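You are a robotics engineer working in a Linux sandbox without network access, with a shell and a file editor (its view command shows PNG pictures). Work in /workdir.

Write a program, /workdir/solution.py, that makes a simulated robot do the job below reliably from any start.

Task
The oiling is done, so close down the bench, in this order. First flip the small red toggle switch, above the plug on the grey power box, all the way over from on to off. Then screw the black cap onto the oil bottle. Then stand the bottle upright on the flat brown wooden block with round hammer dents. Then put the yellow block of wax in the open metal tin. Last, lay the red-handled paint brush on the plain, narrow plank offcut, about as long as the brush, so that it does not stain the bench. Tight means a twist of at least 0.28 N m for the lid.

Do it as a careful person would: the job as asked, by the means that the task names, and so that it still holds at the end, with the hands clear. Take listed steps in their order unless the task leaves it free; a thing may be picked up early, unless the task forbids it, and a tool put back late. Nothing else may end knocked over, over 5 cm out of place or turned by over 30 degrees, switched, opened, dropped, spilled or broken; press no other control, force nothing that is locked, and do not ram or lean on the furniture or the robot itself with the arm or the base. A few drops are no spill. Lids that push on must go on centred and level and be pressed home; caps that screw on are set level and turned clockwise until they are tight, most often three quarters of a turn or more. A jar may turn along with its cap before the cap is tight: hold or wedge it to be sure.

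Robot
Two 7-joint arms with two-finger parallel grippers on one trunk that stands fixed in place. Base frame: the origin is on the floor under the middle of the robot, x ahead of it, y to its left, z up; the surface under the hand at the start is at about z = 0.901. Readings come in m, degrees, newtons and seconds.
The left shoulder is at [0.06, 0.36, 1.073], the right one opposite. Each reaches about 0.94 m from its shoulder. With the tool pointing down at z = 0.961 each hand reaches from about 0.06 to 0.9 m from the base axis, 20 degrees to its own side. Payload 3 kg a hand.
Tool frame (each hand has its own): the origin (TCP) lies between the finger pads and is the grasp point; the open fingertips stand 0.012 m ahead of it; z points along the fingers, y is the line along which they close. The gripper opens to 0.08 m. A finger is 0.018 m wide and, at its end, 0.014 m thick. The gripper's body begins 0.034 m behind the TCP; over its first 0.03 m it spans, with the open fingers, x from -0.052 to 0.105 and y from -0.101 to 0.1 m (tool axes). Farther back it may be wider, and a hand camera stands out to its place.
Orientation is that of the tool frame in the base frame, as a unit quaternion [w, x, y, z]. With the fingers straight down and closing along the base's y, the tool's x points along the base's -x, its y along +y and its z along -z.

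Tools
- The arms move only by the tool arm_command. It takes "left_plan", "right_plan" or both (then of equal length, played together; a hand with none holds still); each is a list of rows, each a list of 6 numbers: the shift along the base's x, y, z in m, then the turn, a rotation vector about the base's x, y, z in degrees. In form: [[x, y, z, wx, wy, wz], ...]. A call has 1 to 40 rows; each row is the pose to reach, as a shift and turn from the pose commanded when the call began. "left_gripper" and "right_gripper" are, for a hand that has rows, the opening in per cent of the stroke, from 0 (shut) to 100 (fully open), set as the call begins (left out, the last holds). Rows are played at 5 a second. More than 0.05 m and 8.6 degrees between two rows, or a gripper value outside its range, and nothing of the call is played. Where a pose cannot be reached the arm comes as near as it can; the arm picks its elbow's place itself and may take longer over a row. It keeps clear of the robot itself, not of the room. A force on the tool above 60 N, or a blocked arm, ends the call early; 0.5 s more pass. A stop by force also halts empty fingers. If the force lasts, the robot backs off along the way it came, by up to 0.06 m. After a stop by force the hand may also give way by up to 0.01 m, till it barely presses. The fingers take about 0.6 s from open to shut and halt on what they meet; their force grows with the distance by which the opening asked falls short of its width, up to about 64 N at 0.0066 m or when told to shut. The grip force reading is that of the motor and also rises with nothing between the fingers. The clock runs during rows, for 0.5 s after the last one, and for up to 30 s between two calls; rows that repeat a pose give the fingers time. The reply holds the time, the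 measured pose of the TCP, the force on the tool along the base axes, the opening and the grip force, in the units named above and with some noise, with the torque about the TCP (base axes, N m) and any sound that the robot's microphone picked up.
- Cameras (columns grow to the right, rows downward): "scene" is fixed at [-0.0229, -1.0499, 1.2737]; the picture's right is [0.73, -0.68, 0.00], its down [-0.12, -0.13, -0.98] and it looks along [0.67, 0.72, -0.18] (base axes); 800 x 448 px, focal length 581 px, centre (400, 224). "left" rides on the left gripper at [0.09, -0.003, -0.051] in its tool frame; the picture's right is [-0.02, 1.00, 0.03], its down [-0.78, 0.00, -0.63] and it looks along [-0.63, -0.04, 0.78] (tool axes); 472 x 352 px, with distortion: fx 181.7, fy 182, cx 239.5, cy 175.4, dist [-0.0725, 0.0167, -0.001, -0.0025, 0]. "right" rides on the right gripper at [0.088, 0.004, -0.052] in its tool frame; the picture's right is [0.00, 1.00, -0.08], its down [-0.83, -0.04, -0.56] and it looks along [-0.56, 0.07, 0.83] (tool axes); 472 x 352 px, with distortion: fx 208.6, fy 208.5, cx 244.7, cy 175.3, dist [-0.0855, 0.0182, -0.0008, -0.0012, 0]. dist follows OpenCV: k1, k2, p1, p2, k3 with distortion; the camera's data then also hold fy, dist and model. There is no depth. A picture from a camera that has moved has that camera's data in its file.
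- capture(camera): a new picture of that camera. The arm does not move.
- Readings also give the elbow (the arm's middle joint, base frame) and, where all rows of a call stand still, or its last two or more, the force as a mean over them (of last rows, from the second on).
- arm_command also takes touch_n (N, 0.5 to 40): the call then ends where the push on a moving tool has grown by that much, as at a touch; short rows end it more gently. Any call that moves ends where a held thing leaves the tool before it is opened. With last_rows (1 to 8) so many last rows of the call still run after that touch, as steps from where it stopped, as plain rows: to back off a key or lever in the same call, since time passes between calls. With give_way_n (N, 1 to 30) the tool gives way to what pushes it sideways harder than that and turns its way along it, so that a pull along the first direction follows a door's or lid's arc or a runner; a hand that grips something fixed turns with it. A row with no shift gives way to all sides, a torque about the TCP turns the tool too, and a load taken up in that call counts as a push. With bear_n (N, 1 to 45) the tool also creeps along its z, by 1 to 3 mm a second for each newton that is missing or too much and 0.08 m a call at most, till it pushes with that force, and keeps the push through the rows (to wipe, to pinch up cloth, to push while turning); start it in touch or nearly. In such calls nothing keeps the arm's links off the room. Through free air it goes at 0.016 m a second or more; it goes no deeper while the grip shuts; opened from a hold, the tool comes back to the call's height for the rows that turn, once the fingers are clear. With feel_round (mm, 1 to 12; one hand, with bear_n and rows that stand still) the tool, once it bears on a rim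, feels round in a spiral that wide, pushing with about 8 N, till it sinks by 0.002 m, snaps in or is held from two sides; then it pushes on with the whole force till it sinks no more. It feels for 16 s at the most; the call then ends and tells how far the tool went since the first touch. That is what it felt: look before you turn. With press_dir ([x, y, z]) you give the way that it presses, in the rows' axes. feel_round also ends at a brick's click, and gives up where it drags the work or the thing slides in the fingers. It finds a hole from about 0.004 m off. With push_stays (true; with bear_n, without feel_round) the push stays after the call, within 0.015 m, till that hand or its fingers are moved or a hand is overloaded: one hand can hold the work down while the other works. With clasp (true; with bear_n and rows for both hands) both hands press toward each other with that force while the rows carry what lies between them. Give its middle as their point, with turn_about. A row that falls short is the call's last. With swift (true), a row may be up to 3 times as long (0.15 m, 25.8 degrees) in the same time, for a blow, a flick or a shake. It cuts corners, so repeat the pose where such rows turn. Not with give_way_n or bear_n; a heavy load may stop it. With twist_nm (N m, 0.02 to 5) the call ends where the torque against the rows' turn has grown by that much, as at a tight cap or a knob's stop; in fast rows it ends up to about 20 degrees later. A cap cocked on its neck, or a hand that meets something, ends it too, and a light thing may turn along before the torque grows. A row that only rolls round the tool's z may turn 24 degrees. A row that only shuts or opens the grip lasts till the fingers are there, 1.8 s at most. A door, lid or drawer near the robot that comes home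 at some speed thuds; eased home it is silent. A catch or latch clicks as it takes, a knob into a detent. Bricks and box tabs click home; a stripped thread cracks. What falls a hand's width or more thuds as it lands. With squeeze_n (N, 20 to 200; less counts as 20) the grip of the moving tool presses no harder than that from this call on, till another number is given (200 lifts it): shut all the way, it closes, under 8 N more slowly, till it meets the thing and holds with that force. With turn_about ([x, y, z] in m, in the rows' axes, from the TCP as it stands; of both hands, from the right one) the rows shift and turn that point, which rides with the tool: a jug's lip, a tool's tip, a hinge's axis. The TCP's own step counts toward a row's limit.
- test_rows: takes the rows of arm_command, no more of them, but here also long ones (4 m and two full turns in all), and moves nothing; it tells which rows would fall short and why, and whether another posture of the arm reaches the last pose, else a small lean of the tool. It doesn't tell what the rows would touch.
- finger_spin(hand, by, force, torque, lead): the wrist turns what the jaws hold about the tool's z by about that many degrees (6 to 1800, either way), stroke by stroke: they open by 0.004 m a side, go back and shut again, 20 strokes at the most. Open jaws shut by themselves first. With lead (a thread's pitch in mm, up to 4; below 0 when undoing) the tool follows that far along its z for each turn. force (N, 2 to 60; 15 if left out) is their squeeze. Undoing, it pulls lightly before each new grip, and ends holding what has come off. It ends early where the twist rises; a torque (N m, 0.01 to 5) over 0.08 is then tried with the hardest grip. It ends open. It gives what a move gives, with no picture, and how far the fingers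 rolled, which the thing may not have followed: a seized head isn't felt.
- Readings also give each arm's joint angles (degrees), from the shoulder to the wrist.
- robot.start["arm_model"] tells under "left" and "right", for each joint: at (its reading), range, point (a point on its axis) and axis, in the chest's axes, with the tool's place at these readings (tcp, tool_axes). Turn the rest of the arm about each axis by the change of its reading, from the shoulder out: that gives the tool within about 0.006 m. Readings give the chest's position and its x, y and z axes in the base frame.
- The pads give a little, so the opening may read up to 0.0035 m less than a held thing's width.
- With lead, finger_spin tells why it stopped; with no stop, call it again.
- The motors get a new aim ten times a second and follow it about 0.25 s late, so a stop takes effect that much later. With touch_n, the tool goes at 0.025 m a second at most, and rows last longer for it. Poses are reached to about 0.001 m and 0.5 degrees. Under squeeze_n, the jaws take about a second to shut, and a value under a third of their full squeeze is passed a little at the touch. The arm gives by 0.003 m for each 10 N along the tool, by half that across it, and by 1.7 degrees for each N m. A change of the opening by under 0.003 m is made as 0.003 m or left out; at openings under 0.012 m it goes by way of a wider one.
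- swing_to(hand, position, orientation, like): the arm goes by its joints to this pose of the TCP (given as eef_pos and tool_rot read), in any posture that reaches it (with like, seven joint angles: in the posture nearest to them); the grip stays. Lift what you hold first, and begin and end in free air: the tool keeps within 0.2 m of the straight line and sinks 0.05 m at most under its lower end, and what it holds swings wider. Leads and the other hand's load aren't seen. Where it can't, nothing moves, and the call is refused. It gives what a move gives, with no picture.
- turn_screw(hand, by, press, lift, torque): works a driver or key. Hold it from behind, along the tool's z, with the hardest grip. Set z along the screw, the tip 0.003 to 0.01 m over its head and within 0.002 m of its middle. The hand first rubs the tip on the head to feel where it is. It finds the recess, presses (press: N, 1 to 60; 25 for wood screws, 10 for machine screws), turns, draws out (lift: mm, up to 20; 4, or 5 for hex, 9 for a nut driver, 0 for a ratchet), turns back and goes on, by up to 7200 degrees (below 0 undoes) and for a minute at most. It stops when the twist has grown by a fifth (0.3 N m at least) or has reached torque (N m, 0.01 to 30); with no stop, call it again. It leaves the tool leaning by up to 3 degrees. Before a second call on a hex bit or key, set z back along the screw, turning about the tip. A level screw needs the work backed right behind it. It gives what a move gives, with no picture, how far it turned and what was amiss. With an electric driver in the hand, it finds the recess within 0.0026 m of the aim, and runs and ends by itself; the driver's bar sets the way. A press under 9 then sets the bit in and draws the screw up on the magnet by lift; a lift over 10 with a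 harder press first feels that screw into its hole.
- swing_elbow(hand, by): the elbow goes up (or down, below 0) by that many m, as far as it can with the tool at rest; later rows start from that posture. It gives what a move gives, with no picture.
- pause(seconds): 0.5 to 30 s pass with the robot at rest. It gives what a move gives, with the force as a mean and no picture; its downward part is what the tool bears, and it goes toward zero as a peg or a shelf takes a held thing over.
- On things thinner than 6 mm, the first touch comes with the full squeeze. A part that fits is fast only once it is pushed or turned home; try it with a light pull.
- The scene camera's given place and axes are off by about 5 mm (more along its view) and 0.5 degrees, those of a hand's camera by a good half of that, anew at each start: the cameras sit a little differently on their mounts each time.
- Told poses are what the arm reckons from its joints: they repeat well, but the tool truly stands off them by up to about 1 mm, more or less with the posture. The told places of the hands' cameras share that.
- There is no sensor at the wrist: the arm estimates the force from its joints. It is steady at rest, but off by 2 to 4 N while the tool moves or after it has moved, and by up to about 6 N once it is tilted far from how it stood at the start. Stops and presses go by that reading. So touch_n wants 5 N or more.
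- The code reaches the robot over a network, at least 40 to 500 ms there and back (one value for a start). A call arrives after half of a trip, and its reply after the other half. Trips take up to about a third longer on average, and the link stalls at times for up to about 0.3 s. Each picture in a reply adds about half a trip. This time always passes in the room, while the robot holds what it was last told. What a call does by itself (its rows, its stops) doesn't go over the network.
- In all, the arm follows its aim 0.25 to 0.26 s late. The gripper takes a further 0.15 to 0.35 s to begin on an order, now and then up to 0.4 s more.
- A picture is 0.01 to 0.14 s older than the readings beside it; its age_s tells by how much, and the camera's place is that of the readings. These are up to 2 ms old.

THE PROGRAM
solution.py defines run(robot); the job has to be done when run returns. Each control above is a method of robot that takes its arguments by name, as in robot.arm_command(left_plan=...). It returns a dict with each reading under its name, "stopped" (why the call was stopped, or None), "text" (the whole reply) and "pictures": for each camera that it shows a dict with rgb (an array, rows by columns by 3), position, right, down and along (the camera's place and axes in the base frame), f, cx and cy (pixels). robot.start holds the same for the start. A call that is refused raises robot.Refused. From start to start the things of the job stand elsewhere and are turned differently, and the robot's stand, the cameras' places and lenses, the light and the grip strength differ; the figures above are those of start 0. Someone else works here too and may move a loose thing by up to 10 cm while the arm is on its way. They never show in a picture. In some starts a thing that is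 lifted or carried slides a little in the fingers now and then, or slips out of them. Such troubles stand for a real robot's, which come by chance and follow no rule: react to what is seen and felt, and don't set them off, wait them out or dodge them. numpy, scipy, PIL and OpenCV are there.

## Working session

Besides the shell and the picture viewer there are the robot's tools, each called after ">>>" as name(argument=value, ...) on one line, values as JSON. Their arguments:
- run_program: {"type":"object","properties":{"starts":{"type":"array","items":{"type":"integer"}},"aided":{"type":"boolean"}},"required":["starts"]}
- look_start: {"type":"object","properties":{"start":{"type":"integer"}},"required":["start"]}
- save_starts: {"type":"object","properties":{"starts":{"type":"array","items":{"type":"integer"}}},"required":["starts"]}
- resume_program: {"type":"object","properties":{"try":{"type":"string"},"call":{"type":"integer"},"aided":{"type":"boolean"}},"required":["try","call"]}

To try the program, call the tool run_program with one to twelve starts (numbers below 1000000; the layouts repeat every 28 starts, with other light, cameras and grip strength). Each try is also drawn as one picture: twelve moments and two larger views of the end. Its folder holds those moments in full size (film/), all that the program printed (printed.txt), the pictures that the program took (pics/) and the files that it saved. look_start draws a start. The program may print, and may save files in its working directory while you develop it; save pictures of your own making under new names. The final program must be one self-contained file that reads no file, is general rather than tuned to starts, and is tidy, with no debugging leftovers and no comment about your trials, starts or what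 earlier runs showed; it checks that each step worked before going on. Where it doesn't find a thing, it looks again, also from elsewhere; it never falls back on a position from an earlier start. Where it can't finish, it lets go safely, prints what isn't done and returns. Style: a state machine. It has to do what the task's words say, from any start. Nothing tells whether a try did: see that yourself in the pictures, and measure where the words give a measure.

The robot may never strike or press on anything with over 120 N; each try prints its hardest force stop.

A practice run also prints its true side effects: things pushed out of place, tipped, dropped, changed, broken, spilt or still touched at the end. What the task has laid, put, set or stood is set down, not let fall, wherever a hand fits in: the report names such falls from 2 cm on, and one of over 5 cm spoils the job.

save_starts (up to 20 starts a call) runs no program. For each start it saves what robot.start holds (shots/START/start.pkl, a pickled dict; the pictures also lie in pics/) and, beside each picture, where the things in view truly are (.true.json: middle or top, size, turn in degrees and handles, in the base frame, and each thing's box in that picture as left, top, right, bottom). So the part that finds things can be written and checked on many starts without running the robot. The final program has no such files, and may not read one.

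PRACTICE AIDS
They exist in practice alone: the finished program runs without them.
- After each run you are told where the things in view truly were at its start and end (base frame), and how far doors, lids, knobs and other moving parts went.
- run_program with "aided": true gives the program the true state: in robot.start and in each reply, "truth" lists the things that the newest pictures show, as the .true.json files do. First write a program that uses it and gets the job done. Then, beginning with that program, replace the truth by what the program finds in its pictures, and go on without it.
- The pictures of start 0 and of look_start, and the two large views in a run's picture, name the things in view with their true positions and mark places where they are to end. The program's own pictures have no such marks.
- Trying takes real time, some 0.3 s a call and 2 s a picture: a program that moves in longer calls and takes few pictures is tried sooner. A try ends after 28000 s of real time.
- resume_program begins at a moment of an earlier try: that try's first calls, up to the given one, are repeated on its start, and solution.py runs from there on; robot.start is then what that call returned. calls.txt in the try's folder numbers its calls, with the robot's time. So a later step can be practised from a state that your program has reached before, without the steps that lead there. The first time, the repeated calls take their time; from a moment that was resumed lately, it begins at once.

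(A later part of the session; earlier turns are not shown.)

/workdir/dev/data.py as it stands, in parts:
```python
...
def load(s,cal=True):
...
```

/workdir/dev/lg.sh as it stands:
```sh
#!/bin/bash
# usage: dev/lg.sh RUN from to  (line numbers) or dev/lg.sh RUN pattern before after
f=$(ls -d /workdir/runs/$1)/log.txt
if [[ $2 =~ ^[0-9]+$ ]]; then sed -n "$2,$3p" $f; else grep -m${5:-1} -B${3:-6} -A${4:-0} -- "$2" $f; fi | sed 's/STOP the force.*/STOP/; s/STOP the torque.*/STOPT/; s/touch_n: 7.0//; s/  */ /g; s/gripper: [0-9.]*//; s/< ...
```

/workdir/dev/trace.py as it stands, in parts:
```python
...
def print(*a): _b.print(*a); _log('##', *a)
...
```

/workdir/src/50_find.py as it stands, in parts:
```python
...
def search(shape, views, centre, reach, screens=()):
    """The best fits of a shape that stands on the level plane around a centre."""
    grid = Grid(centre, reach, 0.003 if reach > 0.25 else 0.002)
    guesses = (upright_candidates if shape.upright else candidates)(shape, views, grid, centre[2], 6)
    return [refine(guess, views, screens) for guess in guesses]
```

>>> run_program(starts=[45,52,64,46,77,28,29,31,33,34,35,37], aided=true)

```text
start 45: the program ran to its end; ended at 202 s after 113 calls; force stops 0; side effects: none; picture: runs/019_start45/film.png
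truly, at the start (base frame, m): power switch middle [0.787, -0.638, 1.106], turned to 24.9 degrees (shut -25.0, open 25.0); linseed oil bottle middle [0.625, -0.286, 0.984], turned -52.0 degrees; striking block middle [0.658, -0.089, 0.912], turned 47.0 degrees; beeswax block middle [0.532, -0.228, 0.912], turned -131.0 degrees; open tin middle [0.822, -0.351, 0.931], turned 130.0 degrees; paint brush middle [0.603, -0.513, 0.908], turned -47.0 degrees; wood offcut middle [0.389, -0.123, 0.916], turned 97.0 degrees; lid middle [0.483, -0.297, 0.908], turned -38.0 degrees
truly, at the end (base frame, m): power switch middle [0.787, -0.638, 1.094], turned to -25.0 degrees (shut -25.0, open 25.0); linseed oil bottle middle [0.658, -0.088, 1.008], turned -82.0 degrees; striking block middle [0.658, -0.089, 0.912], turned 47.0 degrees; beeswax block middle [0.824, -0.351, 0.932], turned 0.0 degrees; open tin middle [0.824, -0.351, 0.931], turned 128.0 degrees; paint brush middle [0.389, -0.123, 0.941], turned 96.0 degrees; wood offcut middle [0.389, -0.123, 0.916], turned 97.0 degrees
truly, parts that move: power switch turns from -25 (shut) to 25 (open) degrees: 24.9 at the start, -25 to 24.9 on the way, -25 at the end; vice jaw slides from -70 (shut) to 49 (open) mm: -0 at the start, -0 to -0 on the way, -0 at the end; vice handle turns from 0 (shut) to 360 (open) degrees: -0 at the start, -0 to -0 on the way, -0 at the end; bolt drawer slides from 0 (shut) to 330 (open) mm: 0 at the start, 0 to 0 on the way, 0 at the end; second timber screw slides from 0 (shut) to 35 (open) mm: 0 at the start, 0 to 0 on the way, 0 at the end; first timber screw slides from 0 (shut) to 35 (open) mm: 0 at the start, 0 to 0 on the way, 0 at the end
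All done.

start 52: the program ran to its end; ended at 198 s after 116 calls; force stops 0; side effects: none; picture: runs/019_start52/film.png
truly, at the start (base frame, m): power switch middle [0.83, -0.616, 1.107], turned to 24.9 degrees (shut -25.0, open 25.0); linseed oil bottle middle [0.58, -0.07, 0.984], turned -74.0 degrees; striking block middle [0.707, -0.124, 0.913], turned -44.0 degrees; beeswax block middle [0.603, -0.318, 0.912], turned 168.0 degrees; open tin middle [0.845, -0.341, 0.931], turned -64.0 degrees; paint brush middle [0.626, -0.507, 0.909], turned -45.0 degrees; wood offcut middle [0.446, -0.17, 0.918], turned 149.0 degrees
truly, at the end (base frame, m): power switch middle [0.83, -0.616, 1.094], turned to -25.0 degrees (shut -25.0, open 25.0); linseed oil bottle middle [0.706, -0.123, 1.01], turned -103.0 degrees; striking block middle [0.707, -0.124, 0.913], turned -44.0 degrees; beeswax block middle [0.847, -0.341, 0.934], turned 40.0 degrees; open tin middle [0.847, -0.341, 0.931], turned -65.0 degrees; paint brush middle [0.447, -0.171, 0.944], turned -31.0 degrees; wood offcut middle [0.446, -0.17, 0.918], turned 149.0 degrees
truly, parts that move: power switch turns from -25 (shut) to 25 (open) degrees: 24.9 at the start, -25 to 24.9 on the way, -25 at the end; vice jaw slides from -70 (shut) to 49 (open) mm: -0 at the start, -0 to -0 on the way, -0 at the end; vice handle turns from 0 (shut) to 360 (open) degrees: -0 at the start, -0 to -0 on the way, -0 at the end; square lock nut turns from 0 (shut) to 180 (open) degrees: 180 at the start, 180 to 180 on the way, 180 at the end; second timber screw slides from 0 (shut) to 35 (open) mm: 0 at the start, 0 to 0 on the way, 0 at the end; bolt drawer slides from 0 (shut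) to 330 (open) mm: 0 at the start, 0 to 0 on the way, 0 at the end
All done.

start 64: the program ran to its end; ended at 256 s after 134 calls; force stops 0; side effects: none; picture: runs/019_start64/film.png
truly, at the start (base frame, m): power switch middle [0.793, -0.664, 1.109], turned to 24.9 degrees (shut -25.0, open 25.0); linseed oil bottle middle [0.543, -0.265, 0.987], turned -64.0 degrees; striking block middle [0.578, -0.002, 0.915], turned 135.0 degrees; beeswax block middle [0.644, -0.36, 0.915], turned -125.0 degrees; open tin middle [0.891, -0.432, 0.934], turned -165.0 degrees; paint brush middle [0.565, -0.505, 0.911], turned -41.0 degrees; wood offcut middle [0.434, -0.189, 0.92], turned 44.0 degrees; lid middle [0.502, -0.331, 0.911], turned -44.0 degrees
truly, at the end (base frame, m): power switch middle [0.793, -0.664, 1.096], turned to -25.0 degrees (shut -25.0, open 25.0); linseed oil bottle middle [0.578, -0.001, 1.011], turned -109.0 degrees; striking block middle [0.578, -0.002, 0.915], turned 135.0 degrees; beeswax block middle [0.893, -0.434, 0.935], turned 41.0 degrees; open tin middle [0.892, -0.434, 0.934], turned -165.0 degrees; paint brush middle [0.434, -0.19, 0.946], turned 44.0 degrees; wood offcut middle [0.434, -0.189, 0.92], turned 44.0 degrees
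truly, parts that move: power switch turns from -25 (shut) to 25 (open) degrees: 24.9 at the start, -25 to 24.9 on the way, -25 at the end; vice jaw slides from -70 (shut) to 49 (open) mm: -0 at the start, -0 to -0 on the way, -0 at the end; vice handle turns from 0 (shut) to 360 (open) degrees: -0 at the start, -0 to -0 on the way, -0 at the end; second timber screw slides from 0 (shut) to 35 (open) mm: 0 at the start, 0 to 0 on the way, 0 at the end
All done.

start 46: the program ran to its end; ended at 270 s after 136 calls; force stops 0; side effects: none; picture: runs/019_start46/film.png
truly, at the start (base frame, m): power switch middle [0.774, -0.679, 1.1], turned to 24.9 degrees (shut -25.0, open 25.0); linseed oil bottle middle [0.545, -0.073, 0.978], turned 139.0 degrees; striking block middle [0.629, -0.159, 0.906], turned -46.0 degrees; beeswax block middle [0.535, -0.427, 0.906], turned -115.0 degrees; open tin middle [0.796, -0.379, 0.925], turned -19.0 degrees; paint brush middle [0.584, -0.572, 0.902], turned -45.0 degrees; wood offcut middle [0.384, -0.083, 0.912], turned -128.0 degrees
truly, at the end (base frame, m): power switch middle [0.774, -0.679, 1.088], turned to -25.0 degrees (shut -25.0, open 25.0); linseed oil bottle middle [0.63, -0.159, 1.001], turned 95.0 degrees; striking block middle [0.629, -0.159, 0.906], turned -46.0 degrees; beeswax block middle [0.8, -0.373, 0.927], turned 8.0 degrees; open tin middle [0.8, -0.373, 0.925], turned -19.0 degrees; paint brush middle [0.381, -0.084, 0.939], turned -129.0 degrees; wood offcut middle [0.384, -0.083, 0.912], turned -128.0 degrees
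truly, parts that move: power switch turns from -25 (shut) to 25 (open) degrees: 24.9 at the start, -25 to 24.9 on the way, -25 at the end; vice jaw slides from -70 (shut) to 49 (open) mm: -0 at the start, -0 to -0 on the way, -0 at the end; square lock nut turns from 0 (shut) to 180 (open) degrees: 180 at the start, 180 to 180 on the way, 180 at the end; vice handle turns from 0 (shut) to 360 (open) degrees: -0 at the start, -0 to -0 on the way, -0 at the end; second timber screw slides from 0 (shut) to 35 (open) mm: 0 at the start, 0 to 0 on the way, 0 at the end
All done.

start 77: the program ran to its end; ended at 246 s after 125 calls; force stops 0; side effects: none; picture: runs/019_start77/film.png
truly, at the start (base frame, m): power switch middle [0.949, 0.237, 1.115], turned to 24.9 degrees (shut -25.0, open 25.0); linseed oil bottle middle [0.496, 0.308, 0.993], turned 129.0 degrees; striking block middle [0.361, 0.524, 0.921], turned -175.0 degrees; beeswax block middle [0.596, 0.251, 0.921], turned 82.0 degrees; open tin middle [0.768, 0.486, 0.94], turned -176.0 degrees; paint brush middle [0.75, 0.169, 0.917], turned 8.0 degrees; wood offcut middle [0.33, 0.228, 0.926], turned 36.0 degrees; lid middle [0.513, 0.201, 0.917], turned 54.0 degrees; oak peg middle [0.59, 0.505, 0.921], turned -65.0 degrees
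truly, at the end (base frame, m): power switch middle [0.949, 0.237, 1.102], turned to -25.0 degrees (shut -25.0, open 25.0); linseed oil bottle middle [0.364, 0.524, 1.018], turned 113.0 degrees; striking block middle [0.361, 0.524, 0.921], turned -175.0 degrees; beeswax block middle [0.764, 0.487, 0.941], turned -100.0 degrees; open tin middle [0.764, 0.487, 0.94], turned -176.0 degrees; paint brush middle [0.326, 0.225, 0.952], turned 37.0 degrees; wood offcut middle [0.33, 0.228, 0.926], turned 36.0 degrees; lid middle [0.364, 0.524, 1.097], turned -69.0 degrees; oak peg middle [0.5, 0.809, 0.921], turned -87.0 degrees
truly, parts that move: power switch turns from -25 (shut) to 25 (open) degrees: 24.9 at the start, -25 to 24.9 on the way, -25 at the end; second timber screw slides from 0 (shut) to 35 (open) mm: 0 at the start, 0 to 0 on the way, 0 at the end; first timber screw slides from 0 (shut) to 35 (open) mm: 0 at the start, 0 to 0 on the way, 0 at the end; vice jaw slides from -70 (shut) to 49 (open) mm: -0 at the start, -0 to -0 on the way, -0 at the end; vice handle turns from 0 (shut) to 360 (open) degrees: -0 at the start, -0 to -0 on the way, -0 at the end; square lock nut turns from 0 (shut) to 180 (open) degrees: 180 at the start, 180 to 180 on the way, 180 at the end; bolt drawer slides from 0 (shut) to 330 (open) mm: 0 at the start, 0 to 0 on the way, 0 at the end
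All done.

start 28: the program ran to its end; ended at 228 s after 108 calls; force stops 0; side effects: none; picture: runs/019_start28/film.png
truly, at the start (base frame, m): power switch middle [0.709, -0.741, 1.108], turned to 24.9 degrees (shut -25.0, open 25.0); linseed oil bottle middle [0.524, -0.356, 0.985], turned 154.0 degrees; striking block middle [0.67, -0.251, 0.915], turned -46.0 degrees; beeswax block middle [0.491, -0.276, 0.913], turned -36.0 degrees; open tin middle [0.838, -0.492, 0.932], turned 87.0 degrees; paint brush middle [0.534, -0.603, 0.91], turned -50.0 degrees; wood offcut middle [0.556, -0.081, 0.919], turned -86.0 degrees; lid middle [0.489, -0.469, 0.909], turned -103.0 degrees
truly, at the end (base frame, m): power switch middle [0.709, -0.741, 1.095], turned to -25.0 degrees (shut -25.0, open 25.0); linseed oil bottle middle [0.671, -0.254, 1.012], turned 124.0 degrees; striking block middle [0.67, -0.251, 0.915], turned -46.0 degrees; beeswax block middle [0.838, -0.492, 0.934], turned 50.0 degrees; open tin middle [0.838, -0.492, 0.932], turned 87.0 degrees; paint brush middle [0.558, -0.086, 0.945], turned 95.0 degrees; wood offcut middle [0.557, -0.081, 0.919], turned -86.0 degrees
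truly, parts that move: power switch turns from -25 (shut) to 25 (open) degrees: 24.9 at the start, -25 to 24.9 on the way, -25 at the end; vice jaw slides from -70 (shut) to 49 (open) mm: -0 at the start, -0 to -0 on the way, -0 at the end; square lock nut turns from 0 (shut) to 180 (open) degrees: 180 at the start, 180 to 180 on the way, 180 at the end; vice handle turns from 0 (shut) to 360 (open) degrees: -0 at the start, -0 to -0 on the way, -0 at the end; bolt drawer slides from 0 (shut) to 330 (open) mm: 0 at the start, 0 to 0 on the way, 0 at the end; second timber screw slides from 0 (shut) to 35 (open) mm: 0 at the start, 0 to 0 on the way, 0 at the end; first timber screw slides from 0 (shut) to 35 (open) mm: 0 at the start, 0 to 0 on the way, 0 at the end
All done.

start 29: the program ran to its end; ended at 200 s after 115 calls; force stops 0; side effects: none; picture: runs/019_start29/film.png
truly, at the start (base frame, m): power switch middle [0.834, -0.733, 1.108], turned to 24.9 degrees (shut -25.0, open 25.0); linseed oil bottle middle [0.524, -0.282, 0.986], turned 20.0 degrees; striking block middle [0.695, -0.167, 0.914], turned 139.0 degrees; beeswax block middle [0.608, -0.384, 0.914], turned 161.0 degrees; open tin middle [0.881, -0.457, 0.933], turned 38.0 degrees; paint brush middle [0.652, -0.617, 0.91], turned -42.0 degrees; wood offcut middle [0.528, -0.124, 0.918], turned 52.0 degrees
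truly, at the end (base frame, m): power switch middle [0.834, -0.733, 1.095], turned to -25.0 degrees (shut -25.0, open 25.0); linseed oil bottle middle [0.694, -0.167, 1.01], turned -10.0 degrees; striking block middle [0.695, -0.167, 0.914], turned 139.0 degrees; beeswax block middle [0.883, -0.452, 0.934], turned 167.0 degrees; open tin middle [0.883, -0.452, 0.933], turned 38.0 degrees; paint brush middle [0.528, -0.125, 0.942], turned 51.0 degrees; wood offcut middle [0.528, -0.124, 0.918], turned 52.0 degrees
truly, parts that move: power switch turns from -25 (shut) to 25 (open) degrees: 24.9 at the start, -25 to 24.9 on the way, -25 at the end; vice jaw slides from -70 (shut) to 49 (open) mm: -0 at the start, -0 to -0 on the way, -0 at the end; bolt drawer slides from 0 (shut) to 330 (open) mm: 0 at the start, 0 to 0 on the way, 0 at the end; vice handle turns from 0 (shut) to 360 (open) degrees: -0 at the start, -0 to -0 on the way, -0 at the end; second timber screw slides from 0 (shut) to 35 (open) mm: 0 at the start, 0 to 0 on the way, 0 at the end; first timber screw slides from 0 (shut) to 35 (open) mm: 0 at the start, 0 to 0 on the way, 0 at the end
All done.

start 31: the program ran to its end; ended at 199 s after 109 calls; force stops 0; side effects: none; picture: runs/019_start31/film.png
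truly, at the start (base frame, m): power switch middle [0.756, -0.653, 1.108], turned to 24.9 degrees (shut -25.0, open 25.0); linseed oil bottle middle [0.635, -0.063, 0.986], turned -127.0 degrees; striking block middle [0.7, -0.155, 0.915], turned -54.0 degrees; beeswax block middle [0.474, -0.377, 0.914], turned -32.0 degrees; open tin middle [0.88, -0.441, 0.933], turned 103.0 degrees; paint brush middle [0.574, -0.518, 0.91], turned -48.0 degrees; wood offcut middle [0.445, -0.004, 0.92], turned -147.0 degrees
truly, at the end (base frame, m): power switch middle [0.756, -0.653, 1.096], turned to -25.0 degrees (shut -25.0, open 25.0); linseed oil bottle middle [0.7, -0.156, 1.012], turned -156.0 degrees; striking block middle [0.7, -0.155, 0.915], turned -54.0 degrees; beeswax block middle [0.88, -0.439, 0.935], turned 43.0 degrees; open tin middle [0.88, -0.44, 0.933], turned 103.0 degrees; paint brush middle [0.45, -0.004, 0.946], turned 30.0 degrees; wood offcut middle [0.445, -0.004, 0.92], turned -147.0 degrees
truly, parts that move: power switch turns from -25 (shut) to 25 (open) degrees: 24.9 at the start, -25 to 24.9 on the way, -25 at the end; vice jaw slides from -70 (shut) to 49 (open) mm: -0 at the start, -0 to -0 on the way, -0 at the end; vice handle turns from 0 (shut) to 360 (open) degrees: -0 at the start, -0 to -0 on the way, -0 at the end; second timber screw slides from 0 (shut) to 35 (open) mm: 0 at the start, 0 to 0 on the way, 0 at the end; first timber screw slides from 0 (shut) to 35 (open) mm: 0 at the start, 0 to 0 on the way, 0 at the end; bolt drawer slides from 0 (shut) to 330 (open) mm: 0 at the start, 0 to 0 on the way, 0 at the end
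All done.

start 33: the program ran to its end; ended at 193 s after 108 calls; force stops 0; side effects: none; picture: runs/019_start33/film.png
truly, at the start (base frame, m): power switch middle [0.899, -0.506, 1.106], turned to 24.9 degrees (shut -25.0, open 25.0); linseed oil bottle middle [0.752, -0.067, 0.983], turned -149.0 degrees; striking block middle [0.668, 0.085, 0.912], turned 33.0 degrees; beeswax block middle [0.685, -0.232, 0.911], turned 24.0 degrees; open tin middle [0.931, -0.197, 0.93], turned 85.0 degrees; paint brush middle [0.728, -0.422, 0.908], turned -37.0 degrees; wood offcut middle [0.511, -0.019, 0.915], turned -64.0 degrees
truly, at the end (base frame, m): power switch middle [0.899, -0.506, 1.093], turned to -25.0 degrees (shut -25.0, open 25.0); linseed oil bottle middle [0.666, 0.085, 1.009], turned 167.0 degrees; striking block middle [0.668, 0.085, 0.912], turned 33.0 degrees; beeswax block middle [0.931, -0.199, 0.932], turned -168.0 degrees; open tin middle [0.931, -0.199, 0.93], turned 86.0 degrees; paint brush middle [0.512, -0.019, 0.939], turned 116.0 degrees; wood offcut middle [0.515, -0.018, 0.915], turned -62.0 degrees
truly, parts that move: power switch turns from -25 (shut) to 25 (open) degrees: 24.9 at the start, -25 to 24.9 on the way, -25 at the end; vice jaw slides from -70 (shut) to 49 (open) mm: -0 at the start, -0 to -0 on the way, -0 at the end; vice handle turns from 0 (shut) to 360 (open) degrees: -0 at the start, -0 to -0 on the way, -0 at the end; square lock nut turns from 0 (shut) to 180 (open) degrees: 180 at the start, 180 to 180 on the way, 180 at the end; second timber screw slides from 0 (shut) to 35 (open) mm: 0 at the start, 0 to 0 on the way, 0 at the end
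All done.

start 34: the program ran to its end; ended at 198 s after 107 calls; force stops 0; side effects: none; picture: runs/019_start34/film.png
truly, at the start (base frame, m): power switch middle [0.86, -0.582, 1.104], turned to 24.9 degrees (shut -25.0, open 25.0); linseed oil bottle middle [0.643, -0.162, 0.981], turned 56.0 degrees; striking block middle [0.643, 0.046, 0.909], turned 50.0 degrees; beeswax block middle [0.491, -0.309, 0.909], turned 43.0 degrees; open tin middle [0.919, -0.275, 0.928], turned 165.0 degrees; paint brush middle [0.672, -0.475, 0.906], turned -43.0 degrees; wood offcut middle [0.44, -0.134, 0.916], turned 91.0 degrees; lid middle [0.552, -0.264, 0.905], turned -18.0 degrees
truly, at the end (base frame, m): power switch middle [0.86, -0.582, 1.091], turned to -25.0 degrees (shut -25.0, open 25.0); linseed oil bottle middle [0.642, 0.046, 1.005], turned 27.0 degrees; striking block middle [0.643, 0.046, 0.909], turned 50.0 degrees; beeswax block middle [0.919, -0.275, 0.93], turned -144.0 degrees; open tin middle [0.919, -0.275, 0.928], turned 164.0 degrees; paint brush middle [0.441, -0.134, 0.942], turned 89.0 degrees; wood offcut middle [0.44, -0.134, 0.916], turned 91.0 degrees
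truly, parts that move: power switch turns from -25 (shut) to 25 (open) degrees: 24.9 at the start, -25 to 24.9 on the way, -25 at the end; vice jaw slides from -70 (shut) to 49 (open) mm: -0 at the start, -0 to -0 on the way, -0 at the end; vice handle turns from 0 (shut) to 360 (open) degrees: -0 at the start, -0 to -0 on the way, -0 at the end; square lock nut turns from 0 (shut) to 180 (open) degrees: 180 at the start, 180 to 180 on the way, 180 at the end; bolt drawer slides from 0 (shut) to 330 (open) mm: 0 at the start, 0 to 0 on the way, 0 at the end; second timber screw slides from 0 (shut) to 35 (open) mm: 0 at the start, 0 to 0 on the way, 0 at the end; first timber screw slides from 0 (shut) to 35 (open) mm: 0 at the start, 0 to 0 on the way, 0 at the end
All done.

start 35: the program ran to its end; ended at 212 s after 114 calls; force stops 0; side effects: none; picture: runs/019_start35/film.png
truly, at the start (base frame, m): power switch middle [0.825, -0.533, 1.116], turned to 24.9 degrees (shut -25.0, open 25.0); linseed oil bottle middle [0.601, -0.087, 0.994], turned -97.0 degrees; striking block middle [0.714, 0.072, 0.922], turned -54.0 degrees; beeswax block middle [0.615, -0.279, 0.922], turned 9.0 degrees; open tin middle [0.891, -0.271, 0.941], turned -156.0 degrees; paint brush middle [0.645, -0.421, 0.918], turned -43.0 degrees; wood offcut middle [0.401, -0.023, 0.927], turned -31.0 degrees; battery charger plug middle [0.824, -0.532, 1.025], turned -136.0 degrees; lid middle [0.539, -0.194, 0.918], turned -37.0 degrees; battery charger middle [0.746, -0.338, 0.937], turned -46.0 degrees
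truly, at the end (base frame, m): power switch middle [0.825, -0.533, 1.103], turned to -25.0 degrees (shut -25.0, open 25.0); linseed oil bottle middle [0.714, 0.071, 1.019], turned -127.0 degrees; striking block middle [0.714, 0.072, 0.922], turned -54.0 degrees; beeswax block middle [0.891, -0.269, 0.943], turned 168.0 degrees; open tin middle [0.891, -0.269, 0.941], turned -156.0 degrees; paint brush middle [0.402, -0.02, 0.952], turned -32.0 degrees; wood offcut middle [0.401, -0.023, 0.927], turned -31.0 degrees
truly, parts that move: power switch turns from -25 (shut) to 25 (open) degrees: 24.9 at the start, -25 to 24.9 on the way, -25 at the end; vice jaw slides from -70 (shut) to 49 (open) mm: -0 at the start, -0 to -0 on the way, -0 at the end; vice handle turns from 0 (shut) to 360 (open) degrees: -0 at the start, -0 to -0 on the way, -0 at the end; square lock nut turns from 0 (shut) to 180 (open) degrees: 180 at the start, 180 to 180 on the way, 180 at the end; second timber screw slides from 0 (shut) to 35 (open) mm: 0 at the start, 0 to 0 on the way, 0 at the end; bolt drawer slides from 0 (shut) to 330 (open) mm: 0 at the start, 0 to 0 on the way, 0 at the end
All done.

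start 37: the program ran to its end; ended at 218 s after 112 calls; force stops 0; side effects: none; picture: runs/019_start37/film.png
truly, at the start (base frame, m): power switch middle [0.819, -0.682, 1.102], turned to 24.9 degrees (shut -25.0, open 25.0); linseed oil bottle middle [0.636, -0.263, 0.979], turned 175.0 degrees; striking block middle [0.739, -0.151, 0.909], turned -159.0 degrees; beeswax block middle [0.592, -0.45, 0.907], turned 38.0 degrees; open tin middle [0.851, -0.337, 0.926], turned 60.0 degrees; paint brush middle [0.676, -0.622, 0.904], turned -51.0 degrees; wood offcut middle [0.471, -0.181, 0.912], turned -171.0 degrees
truly, at the end (base frame, m): power switch middle [0.819, -0.682, 1.089], turned to -25.0 degrees (shut -25.0, open 25.0); linseed oil bottle middle [0.739, -0.151, 1.006], turned 145.0 degrees; striking block middle [0.739, -0.151, 0.909], turned -159.0 degrees; beeswax block middle [0.853, -0.337, 0.929], turned 154.0 degrees; open tin middle [0.853, -0.337, 0.926], turned 59.0 degrees; paint brush middle [0.469, -0.181, 0.936], turned 8.0 degrees; wood offcut middle [0.471, -0.181, 0.912], turned -171.0 degrees
truly, parts that move: power switch turns from -25 (shut) to 25 (open) degrees: 24.9 at the start, -25 to 24.9 on the way, -25 at the end; vice jaw slides from -70 (shut) to 49 (open) mm: -0 at the start, -0 to -0 on the way, -0 at the end; square lock nut turns from 0 (shut) to 180 (open) degrees: 180 at the start, 180 to 180 on the way, 180 at the end; bolt drawer slides from 0 (shut) to 330 (open) mm: 0 at the start, 0 to 0 on the way, 0 at the end; vice handle turns from 0 (shut) to 360 (open) degrees: -0 at the start, -0 to -0 on the way, -0 at the end; second timber screw slides from 0 (shut) to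 35 (open) mm: 0 at the start, 0 to 0 on the way, 0 at the end; first timber screw slides from 0 (shut) to 35 (open) mm: 0 at the start, 0 to 0 on the way, 0 at the end
arm gap 0.017 call 87 go<try_travel<inspect
All done.
```

```bash
cd /workdir; grep -h HEARD runs/01[4-9]*/log.txt | sed -E 's/^[0-9]+ t[0-9]+ [lr] ([^ ]+) .*HEARD/\1/' | sort | uniq -c; grep -h END runs/019*/log.txt | cut -c1-75; grep -h cpu runs/019*/log.txt | tr '\n' ' '; dev/lg.sh 019_start33 "grip<tighten_cap" 13 0; python - <<'E'
import pickle
P=pickle.load(open('/workdir/runs/019_start33/pics.pkl','rb'))
for n,t in P[-1]['truth'].items():
    if n in('lid','linseed oil bottle','paint brush','open tin','beeswax block'): print(t)
E
```

```text
      4 _sw click
      1 move<rise<clear_hands thud
     24 move<shift<switch_off click
     31 move<switch_off click
END [('beeswax block', 36, [0.905, 0.963]), ('open tin', 0, [0.901, 0.963])
END [('beeswax block', 34, [0.906, 0.962]), ('open tin', 0, [0.902, 0.964])
END [('beeswax block', 37, [0.906, 0.964]), ('open tin', 0, [0.902, 0.964])
END [('beeswax block', 36, [0.903, 0.961]), ('open tin', 0, [0.899, 0.961])
END [('beeswax block', 34, [0.901, 0.958]), ('open tin', 0, [0.897, 0.959])
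END [('beeswax block', 36, [0.914, 0.972]), ('open tin', 0, [0.91, 0.972]),
END [('beeswax block', 36, [0.899, 0.958]), ('open tin', 0, [0.895, 0.957])
END [('beeswax block', 34, [0.904, 0.96]), ('open tin', 0, [0.9, 0.962]), (
END [('beeswax block', 35, [0.898, 0.955]), ('open tin', 0, [0.894, 0.956])
END [('beeswax block', 34, [0.904, 0.963]), ('open tin', 0, [0.9, 0.962]), 
END [('beeswax block', 34, [0.907, 0.963]), ('open tin', 0, [0.903, 0.965])
END [('beeswax block', 35, [0.913, 0.969]), ('open tin', 0, [0.909, 0.971])
cpu 15 cpu 12 cpu 13 cpu 11 cpu 11 cpu 12 cpu 12 cpu 14 cpu 12 cpu 13 cpu 18 cpu 13 51 t87 r grip<regrip<stroke n1 p750.9,-67.7,1071.6 o44.4 F0,-0,-0 Mz0.14 q  
52 t88 r turn<regrip<stroke n5 p751.1,-67.7,1071.8 o44.4 F0,-0,-0 Mz-0.01 q 
53 t90 r grip<regrip<stroke n1 p751.1,-67.8,1071.6 o30.2 F0,0,-1 Mz0.02 q squeeze_n: 200,  
54 t92 r move<shift<lift_by_cap n4 p751.3,-67.4,1125.8 o30.2 F0,-1,-3 Mz0.08 q 
55 snap#17 r lift_by_cap<seat_cap
 refine lift_by_cap [750.4 -70.2 899.6] yaw0 s0.09
56 t97 l go<try_travel<travel n24 p720.8,-11.3,1046.1 o79.9 F2,-0,1 Mz-0.21 q34,27,-12,103,122,47,-135  
57 t99 l move<hold_bottle<tighten_cap n5 p749.2,-63.8,1035.6 o79.9 F3,-1,1 Mz-0.16 q 
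58 t101 l grip<hold_bottle<tighten_cap n1 p749.0,-64.2,1035.2 o62.7 F5,0,1 Mz-0.23 q squeeze_n: 200,  
59 t104 r turn<twist_home<tighten_cap n30 p750.7,-67.4,1126.4 o30.2 F1,-1,-4 Mz0.08 q twist_nm: 0.28 STOPT
60 t104 r turn<twist_home<tighten_cap n1 p750.5,-67.5,1126.0 o30.2 F-0,-0,-4 Mz0.31 q 
61 t105 r turn<twist_home<tighten_cap n1 p750.6,-67.3,1126.3 o30.2 F-0,-1,-2 Mz0.54 q 
62 t106 r turn<twist_home<tighten_cap n1 p751.0,-67.2,1126.5 o30.2 F-0,0,-4 Mz0.27 q 
63 t107 l grip<tighten_cap n1 p749.3,-63.4,1035.4 o79.7 F3,-1,2 Mz-0.16 q  
{'name': 'linseed oil bottle', 'centre': [0.666, 0.085, 1.009], 'size': [0.064, 0.064, 0.168], 'yaw': 167.0, 'tilt': 0, 'foot_top_z': [0.925, 1.093]}
{'name': 'beeswax block', 'centre': [0.931, -0.199, 0.932], 'size': [0.065, 0.04, 0.024], 'yaw': -168.0, 'tilt': 36, 'foot_top_z': [0.903, 0.961]}
{'name': 'open tin', 'centre': [0.931, -0.199, 0.93], 'size': [0.087, 0.085, 0.062], 'yaw': 86.0, 'tilt': 0, 'foot_top_z': [0.899, 0.961]}
{'name': 'paint brush', 'centre': [0.512, -0.019, 0.939], 'size': [0.22, 0.051, 0.017], 'yaw': 116.0, 'tilt': 0, 'foot_top_z': [0.931, 0.947], 'handles': [[0.54, -0.077, 0.938]]}
{'name': 'lid', 'centre': [0.666, 0.085, 1.088], 'size': [0.032, 0.032, 0.016], 'yaw': -178.0, 'tilt': 0, 'foot_top_z': [1.08, 1.096]}
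```

```bash
cd /workdir && cat > dev/slides.py <<'E'
import re,glob,sys,numpy as np
np.set_printoptions(precision=0,suppress=True)
A=lambda s:np.array(s.split(),float)
for d in sorted(glob.glob('/workdir/runs/'+sys.argv[1])):
    o={}; L=open(d+'/log.txt').read()
    for l in L.split('\n'):
        if 'snap#' in l: tag=l.split('<')[-1]
        g=re.search(r'grasp \[(.*?)\] \[(.*?)\] held \[(.*?)\] .*?(?:true \[(.*?)\]|$)',l)
        if g:
            if tag in('seat_cap','stand_bottle'): o[tag[-3:]]=(A(g[4])-A(g[3])-[0,0,8 if tag=='seat_cap' else 84]).round().astype(int).tolist() if g[4] else ''
            else: o[tag[-3:]]=A(g[1])[[0,2]].round().astype(int).tolist()+A(g[2])[:2].round().astype(int).tolist()
    print(d[-11:],' '.join('%s %s'%x for x in o.items()),'taps',L.count('feel<tap_onto'))
E
python dev/slides.py '01[689]*'
```

```text
016_start11 cap [-2, 2, 1] tle [0, 0, 1] wax [22, 24, 0, 24] ush [-40, 20, -10, 0] taps 2
016_start13 cap [0, -1, -1] tle [1, 0, -2] wax [24, 30, -21, 0] ush [-78, 17, 0, -15] taps 1
016_start14 cap [0, 0, -2] tle [1, -1, -2] wax [22, 25, 0, 25] ush [-78, 16, 0, -15] taps 1
/016_start2 cap [-1, -1, -1] tle [0, 0, 0] wax [20, 22, -19, 0] ush [-79, 14, -40, 0] taps 5
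016_start21 cap [0, 1, 0] tle [0, 0, -1] wax [24, 31, 0, 32] ush [-86, 12, 0, -15] taps 1
016_start23 cap [-1, 0, 0] tle [1, 0, 0] wax [22, 31, 0, 25] ush [-77, 15, 0, 0] taps 2
/016_start4 cap [1, 0, -1] tle [1, 0, 1] wax [22, 27, -5, 0] ush [-38, 17, 10, -1] taps 11
/016_start8 cap [-1, 0, -1] tle [0, 0, 0] wax [22, 22, 0, 25] ush [-34, 12, 0, -2] taps 1
018_start17 cap [-1, 1, 1] tle [0, 1, 1] wax [26, 22, -18, 0] ush [-32, 14, 0, -1] taps 9
018_start18 cap [0, 0, -1] tle [0, -1, -2] wax [22, 28, 5, 0] ush [-38, 17, 10, 0] taps 1
018_start19 cap [0, 0, 0] tle [0, 0, 0] wax [22, 26, 0, 26] ush [-79, 12, 0, 1] taps 2
/018_start2 cap [-1, -1, 0] tle [0, 0, 1] wax [20, 22, 19, 0] ush [-81, 18, 40, 0] taps 10
018_start20 cap [-2, 1, 0] tle [0, 0, -1] wax [28, 22, 22, 0] ush [-38, 19, 10, 0] taps 1
018_start22 cap [-1, 0, 0] tle [-1, 0, 0] wax [22, 23, -4, 0] ush [-78, 16, 0, -15] taps 4
018_start24 cap [-1, 2, -1] tle [1, 0, -1] wax [20, 22, -19, 0] ush [-76, 18, 0, 0] taps 8
018_start25 cap [0, 0, 2] tle [0, 0, 1] wax [20, 24, -6, 0] ush [-39, 16, 10, 0] taps 1
018_start27 cap [0, 0, -1] tle [1, 0, -1] wax [20, 22, 19, 0] ush [-78, 14, 0, 0] taps 3
018_start36 cap [0, -1, -1] tle [0, 0, -1] wax [22, 22, 0, 25] ush [-34, 15, 0, 3] taps 4
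/018_start4 cap [1, 0, -1] tle [1, -1, 0] wax [25, 30, 4, 0] ush [-78, 16, 0, -15] taps 9
018_start49 cap [0, -1, 0] tle [0, 0, 0] wax [25, 26, 0, 30] ush [-77, 16, 0, -15] taps 1
019_start28 cap [-1, 0, 4] tle [0, -2, 3] wax [20, 22, 19, 0] ush [-78, 16, 0, 0] taps 1
019_start29 cap [-2, -1, 0] tle [-1, 0, 0] wax [22, 22, -21, 0] ush [-78, 15, 0, -1] taps 2
019_start31 cap [-1, 0, -1] tle [0, -1, -1] wax [20, 21, 7, 0] ush [-78, 15, 0, 0] taps 1
019_start33 cap [0, 0, -1] tle [0, 2, 0] wax [22, 28, 18, 0] ush [-38, 18, 10, 2] taps 1
019_start34 cap [-1, 0, 0] tle [0, 0, 0] wax [19, 22, 3, 0] ush [-79, 16, 0, -15] taps 1
019_start35 cap [-2, -1, -1] tle [-1, -1, -1] wax [24, 22, 18, 0] ush [-38, 18, 10, 0] taps 1
019_start37 cap [-1, 0, -1] tle [0, -1, 0] wax [20, 22, -18, 0] ush [-37, 13, 10, 0] taps 2
019_start45 cap [-1, 0, -3] tle [0, 2, -4] wax [20, 22, -18, 0] ush [-79, 15, 0, 0] taps 5
019_start46 cap [-1, 0, 0] tle [-1, 0, -1] wax [21, 26, 2, 0] ush [-78, 16, 0, -15] taps 5
019_start52 cap [-1, 1, 0] tle [0, 0, -1] wax [21, 27, 0, 24] ush [-78, 16, 0, -15] taps 4
019_start64 cap [-1, 0, -2] tle [0, 0, -1] wax [19, 23, 0, 0] ush [-38, 15, 0, -2] taps 1
019_start77 cap [-1, 0, 2] tle [-4, -1, 3] wax [22, 31, 0, 23] ush [-78, 16, 0, -15] taps 5
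```

```bash
cd /workdir && wc -l src/*.py && cat dev/b.sh && cat src/10_geometry.py src/20_arm.py
```

```text
  104 src/10_geometry.py
  147 src/20_arm.py
  193 src/30_views.py
  170 src/40_shapes.py
  183 src/50_find.py
  300 src/60_hand.py
  113 src/70_bench.py
  285 src/80_handling.py
  270 src/90_job.py
 1765 total
#!/bin/bash
# usage: dev/b.sh [extra dev file]  -> traced solution.py ; dev/b.sh final -> clean
cd /workdir
if [ "$1" = final ]; then cat src/*.py > solution.py; else cat src/*.py dev/trace.py $1 > solution.py; fi
python -c "import ast;ast.parse(open('/workdir/solution.py').read())"
"""Close down the bench: switch off, cap the oil bottle, put bottle, wax and brush away.

The things are found by fitting their outlines to several pictures of the hand cameras, every
move is checked against a model of the arms and of what stands on the bench, and the job is a
state machine (class Job) whose states each verify their result before handing over.
Lengths are in metres and angles in degrees, in the base frame unless said otherwise.
"""
import itertools
from collections import Counter
from contextlib import suppress
from dataclasses import dataclass, replace
from enum import Enum, auto
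from functools import partial

import cv2
import numpy as np
from scipy.optimize import least_squares
from scipy.spatial.transform import Rotation

# ---------------------------------------------------------------------------------- geometry

UP = np.array([0.0, 0.0, 1.0])
FINGERS_DOWN = np.diag([-1.0, 1.0, -1.0])


def rot(vector):
    return Rotation.from_rotvec(vector, degrees=True).as_matrix()


def rotvec(matrix):
    return Rotation.from_matrix(matrix).as_rotvec(degrees=True)


def norm(vectors):
    return np.linalg.norm(vectors, axis=-1)


def unit(vectors):
    return vectors / np.maximum(norm(vectors), 1e-12)[..., None]


def wrap(angle, period=360.0):
    return (angle + period / 2) % period - period / 2


def heading(vector):
    return float(np.degrees(np.arctan2(vector[1], vector[0])))


def towards(angle):
    return np.array([np.cos(np.radians(angle)), np.sin(np.radians(angle)), 0.0])


def at_height(point, z):
    return np.array([point[0], point[1], z])


def tool_axes(yaw, tilt=0.0, roll=0.0):
    """Fingers down, the camera facing `yaw`; `tilt` swings the fingertips that way."""
    return rot(yaw * UP) @ rot([0, -tilt, 0]) @ rot([roll, 0, 0]) @ FINGERS_DOWN


def line(start, end, step=0.04, turn=8.0, long_way=False):
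    """Poses from `start` (left out) to `end`; the turn about the vertical can go either way."""
    (p0, r0), (p1, r1) = start, end
    _, _, z, w = Rotation.from_matrix(r1 @ r0.T).as_quat()
    yaw = wrap(2 * np.degrees(np.arctan2(z, w)))
    lean = rotvec(rot(-yaw * UP) @ r1 @ r0.T)
    if long_way:
        yaw -= np.copysign(360, yaw)
    count = int(np.ceil(max(norm(p1 - p0) / step, np.hypot(yaw, norm(lean)) / turn, 1)))
    return [(p0 + t * (p1 - p0), rot(t * yaw * UP) @ rot(t * lean) @ r0)
            for t in np.arange(1, count + 1) / count]


@dataclass
class Solid:
    """An upright box, or without a yaw a cylinder or tube: `half` then holds its radii."""
    top: np.ndarray
    half: tuple
    yaw: float = None
    depth: float = 1.0

    def distance(self, points):
        offset = points - self.top
        if self.yaw is None:
            radius = norm(offset[..., :2])
            gaps = [np.max([radius - self.half[0], *(bore - radius for bore in self.half[1:])], axis=0)]
        else:
            gaps = [np.abs(offset @ towards(self.yaw + 90 * i)) - self.half[i] for i in (0, 1)]
        gaps = np.stack(gaps + [np.maximum(offset[..., 2], -self.depth - offset[..., 2])], axis=-1)
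        return norm(np.maximum(gaps, 0)) + np.minimum(gaps.max(axis=-1), 0)


def least_gaps(centres, radii, solids):
    """For each set of spheres in a stack, its least gap to the solids."""
    gaps = [(solid.distance(centres) - radii).min(axis=1) for solid in solids]
    return np.min([np.ones(len(centres)), *gaps], axis=0)


class Setback(Exception):
    """A step did not work out; the state machine decides what to try next."""


# --------------------------------------------------------------------------------- arm model

FULL_OPENING = 0.08
FINGERTIP = 0.012
WRIST_BEHIND, WRIST_ASIDE = 0.207, 0.088
EASY_WRIST_REACH = 0.695


def tool_pose(readings, side):
    axes = Rotation.from_quat(readings[side + "_tool_rot"], scalar_first=True)
    return np.array(readings[side + "_eef_pos"]), axes.as_matrix()


class ArmModel:
    """Kinematics and a hull of spheres for one arm; the methods work on stacks of postures."""

    def __init__(self, start, side):
        model = start["arm_model"][side]
        chest, origin = np.array(start["chest axes"]).T, np.array(start["chest position"])
        self.mirror = 1 if side == "right" else -1
        self.zero = np.array(model["at"])
        self.low, self.high = np.array(model["range"]).T + [[4], [-4]]
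        self.points = np.array(model["point"]) @ chest.T + origin
        self.axes = unit(np.array(model["axis"]) @ chest.T)
        self.tcp = chest @ model["tcp"] + origin
        self.tool = Rotation.from_matrix(chest @ np.array(model["tool_axes"]).T).as_matrix()
        self.cross = np.array([np.cross(np.eye(3), axis) for axis in self.axes])
        self.shoulder = self.points[0]
        picture, (tcp, tool) = start["pictures"][side], tool_pose(start, side)
        self.lens = tool.T @ (picture["position"] - tcp)
        self.body = self._body_spheres(tool.T @ picture["along"])

    def _body_spheres(self, view_axis):
        """Rows of x, y, z, radius in the tool frame: palm, wrist, camera and the box opposite."""
        spheres = [(x, y, -0.037, 0.003) for x in (-0.015, 0.015)
                   for y in np.linspace(-0.09, 0.09, 13)]
        spheres += [(0, y, -0.058, 0.023) for y in np.linspace(-0.08, 0.08, 9)]
        spheres += [(0, y, z, 0.029) for y in np.linspace(-0.075, 0.075, 5) for z in (-0.085, -0.12)]
        spheres += [(0, 0, z, 0.047) for z in (-0.135, -0.17, -0.207, -0.245)]
        spheres += [(-0.047, y, z, 0.005) for y in (-0.014, 0.014) for z in (-0.048, -0.076)]
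        across = np.cross(view_axis, [0, 1, 0])
        for depth, u, y in itertools.product((0.007, 0.024), (-0.008, 0.008), (-0.008, 0.008)):
            spheres.append((*(self.lens - depth * view_axis + u * across + [0, y, 0]), 0.006))
        spheres.append((0.055, 0, -0.08, 0.01))
        return np.array(spheres)

    @staticmethod
    def finger_spheres(opening):
        profile = ((0.005, 0.007), (0.009, 0.007), (0.009, -0.006), (0.015, -0.016), (0.021, -0.026))
        return np.array([(x, side * (opening / 2 + y), z, 0.005)
                         for side in (-1, 1) for x in (-0.005, 0.005) for y, z in profile])

    def forward(self, joints):
        """TCP, tool axes, joint points and joint axes."""
        turns = np.radians(np.atleast_2d(joints) - self.zero)[..., None, None]
        steps = (np.eye(3) + np.sin(turns) * self.cross
                 + (1 - np.cos(turns)) * (self.cross @ self.cross))
        axes, shift = np.tile(np.eye(3), (len(turns), 1, 1)), np.zeros((len(turns), 3))
        points, directions = [], []
        for j in range(7):
            points.append(axes @ self.points[j] + shift)
            directions.append(axes @ self.axes[j])
            axes = axes @ steps[:, j]
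            shift = points[j] - axes @ self.points[j]
        return (axes @ self.tcp + shift, axes @ self.tool,
                np.stack(points, axis=1), np.stack(directions, axis=1))

    def inverse(self, position, axes, joints, rounds):
        """Damped least squares from `joints`; returns the postures and what they still miss."""
        joints = np.array(np.atleast_2d(joints), float)
        low, high = np.minimum(self.low, joints), np.maximum(self.high, joints)
        for _ in range(rounds):
            tcp, tool, points, directions = self.forward(joints)
            error = np.hstack([position - tcp, np.radians(rotvec(axes @ tool.mT)) / 4])[..., None]
            miss = norm(error[..., 0])
            if miss.max() < 2e-4:
                break
            jacobian = np.concatenate([np.cross(directions, tcp[:, None] - points),
                                       directions / 4], axis=2)
            pull = (jacobian @ error)[..., 0]
            jacobian[((joints <= low) & (pull < 0)) | ((joints >= high) & (pull > 0))] = 0
            damping = (2e-5 + 0.01 * miss + 0.3 * miss ** 2)[:, None, None] * np.eye(6)
            change = jacobian @ np.linalg.solve(jacobian.mT @ jacobian + damping, error)
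            joints = np.clip(joints + np.degrees(change[..., 0]), low, high)
        return joints, miss

    def postures(self, poses):
        """Elbow-up postures for the poses: the index of its pose and the joints, for each."""
        index, seeds = [], []
        for i, (position, axes) in enumerate(poses):
            if self.wrist_reach(position, axes) < EASY_WRIST_REACH + 0.025:
                facing = heading(position - self.shoulder) * self.mirror
                for spin in (-135, 40):
                    index.append(i)
                    seeds.append([facing, 20, 0, 90, 0, 65, spin])
        if not index:
            return np.zeros(0, int), np.zeros((0, 7))
        joints, miss = self.inverse(np.array([poses[i][0] for i in index]),
                                    np.array([poses[i][1] for i in index]), seeds, 45)
        return np.array(index)[miss < 5e-4], joints[miss < 5e-4]

    def follow(self, joints, poses):
        """The postures that the arm passes through along the poses, or None if it falls short."""
        passed = []
        for position, axes in poses:
            after, miss = self.inverse(position, axes, joints, 14)
            if miss[0] > 1e-3 or np.abs(after[0] - joints).max() > 35:
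                return None
            joints = after[0]
            passed.append(joints)
        return np.array(passed)

    def wrist_reach(self, position, axes):
        """The least distance of the wrist from the shoulder with the tool at this pose."""
        flange = axes.T @ (position - self.shoulder) - [0, 0, WRIST_BEHIND]
        return float(np.hypot(flange[2], norm(flange[:2]) - WRIST_ASIDE))

    def drawn_in(self, position, axes):
        """The pose, shifted level towards the shoulder until it is in easy reach."""
        inward = unit(at_height(self.shoulder - position, 0))
        for _ in range(6):
            position = position + inward * max(self.wrist_reach(position, axes) - EASY_WRIST_REACH, 0)
        return position, axes

    def strain(self, joints):
        """A cost that grows as joints come near their limits or the elbow straightens."""
        room = np.minimum(joints - self.low, self.high - joints)
        room[:, 3] = np.minimum(room[:, 3], joints[:, 3] - 27)
        return (np.maximum(1 - room / 22, 0) ** 2).sum(axis=1)

    def hull(self, joints, tool_spheres):
        """Centres (postures by spheres by 3) and radii of the given tool spheres and the arm."""
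        tcp, tool, points, directions = self.forward(joints)
        elbow, wrist, bar = points[:, 3], points[:, 4], self.mirror * directions[:, 5]
        forearm = -self.mirror * directions[:, 4]
        links = [(self.shoulder + t * (points[:, 2] - self.shoulder), 0.062) for t in (0.5, 0.75)]
        links += [(elbow + t * directions[:, 3], 0.057) for t in (-0.06, 0, 0.06)]
        links += [(wrist + t * forearm, 0.057) for t in (0.32, 0.27, 0.22)]
        links += [(wrist + t * bar, 0.05) for t in (0, 0.04, 0.08)]
        links += [(wrist + t * forearm + s * bar, r) for t, s, r in
                  ((0.17, 0.04, 0.045), (0.12, 0.08, 0.035), (0.07, 0.09, 0.035))]
        links.append(((wrist + tcp - WRIST_BEHIND * tool[:, :, 2]) / 2, 0.05))
        centres = np.concatenate([tcp[:, None] + tool_spheres[:, :3] @ tool.mT,
                                  np.stack([centre for centre, _ in links], axis=1)], axis=1)
        return centres, np.r_[tool_spheres[:, 3], [radius for _, radius in links]]
```

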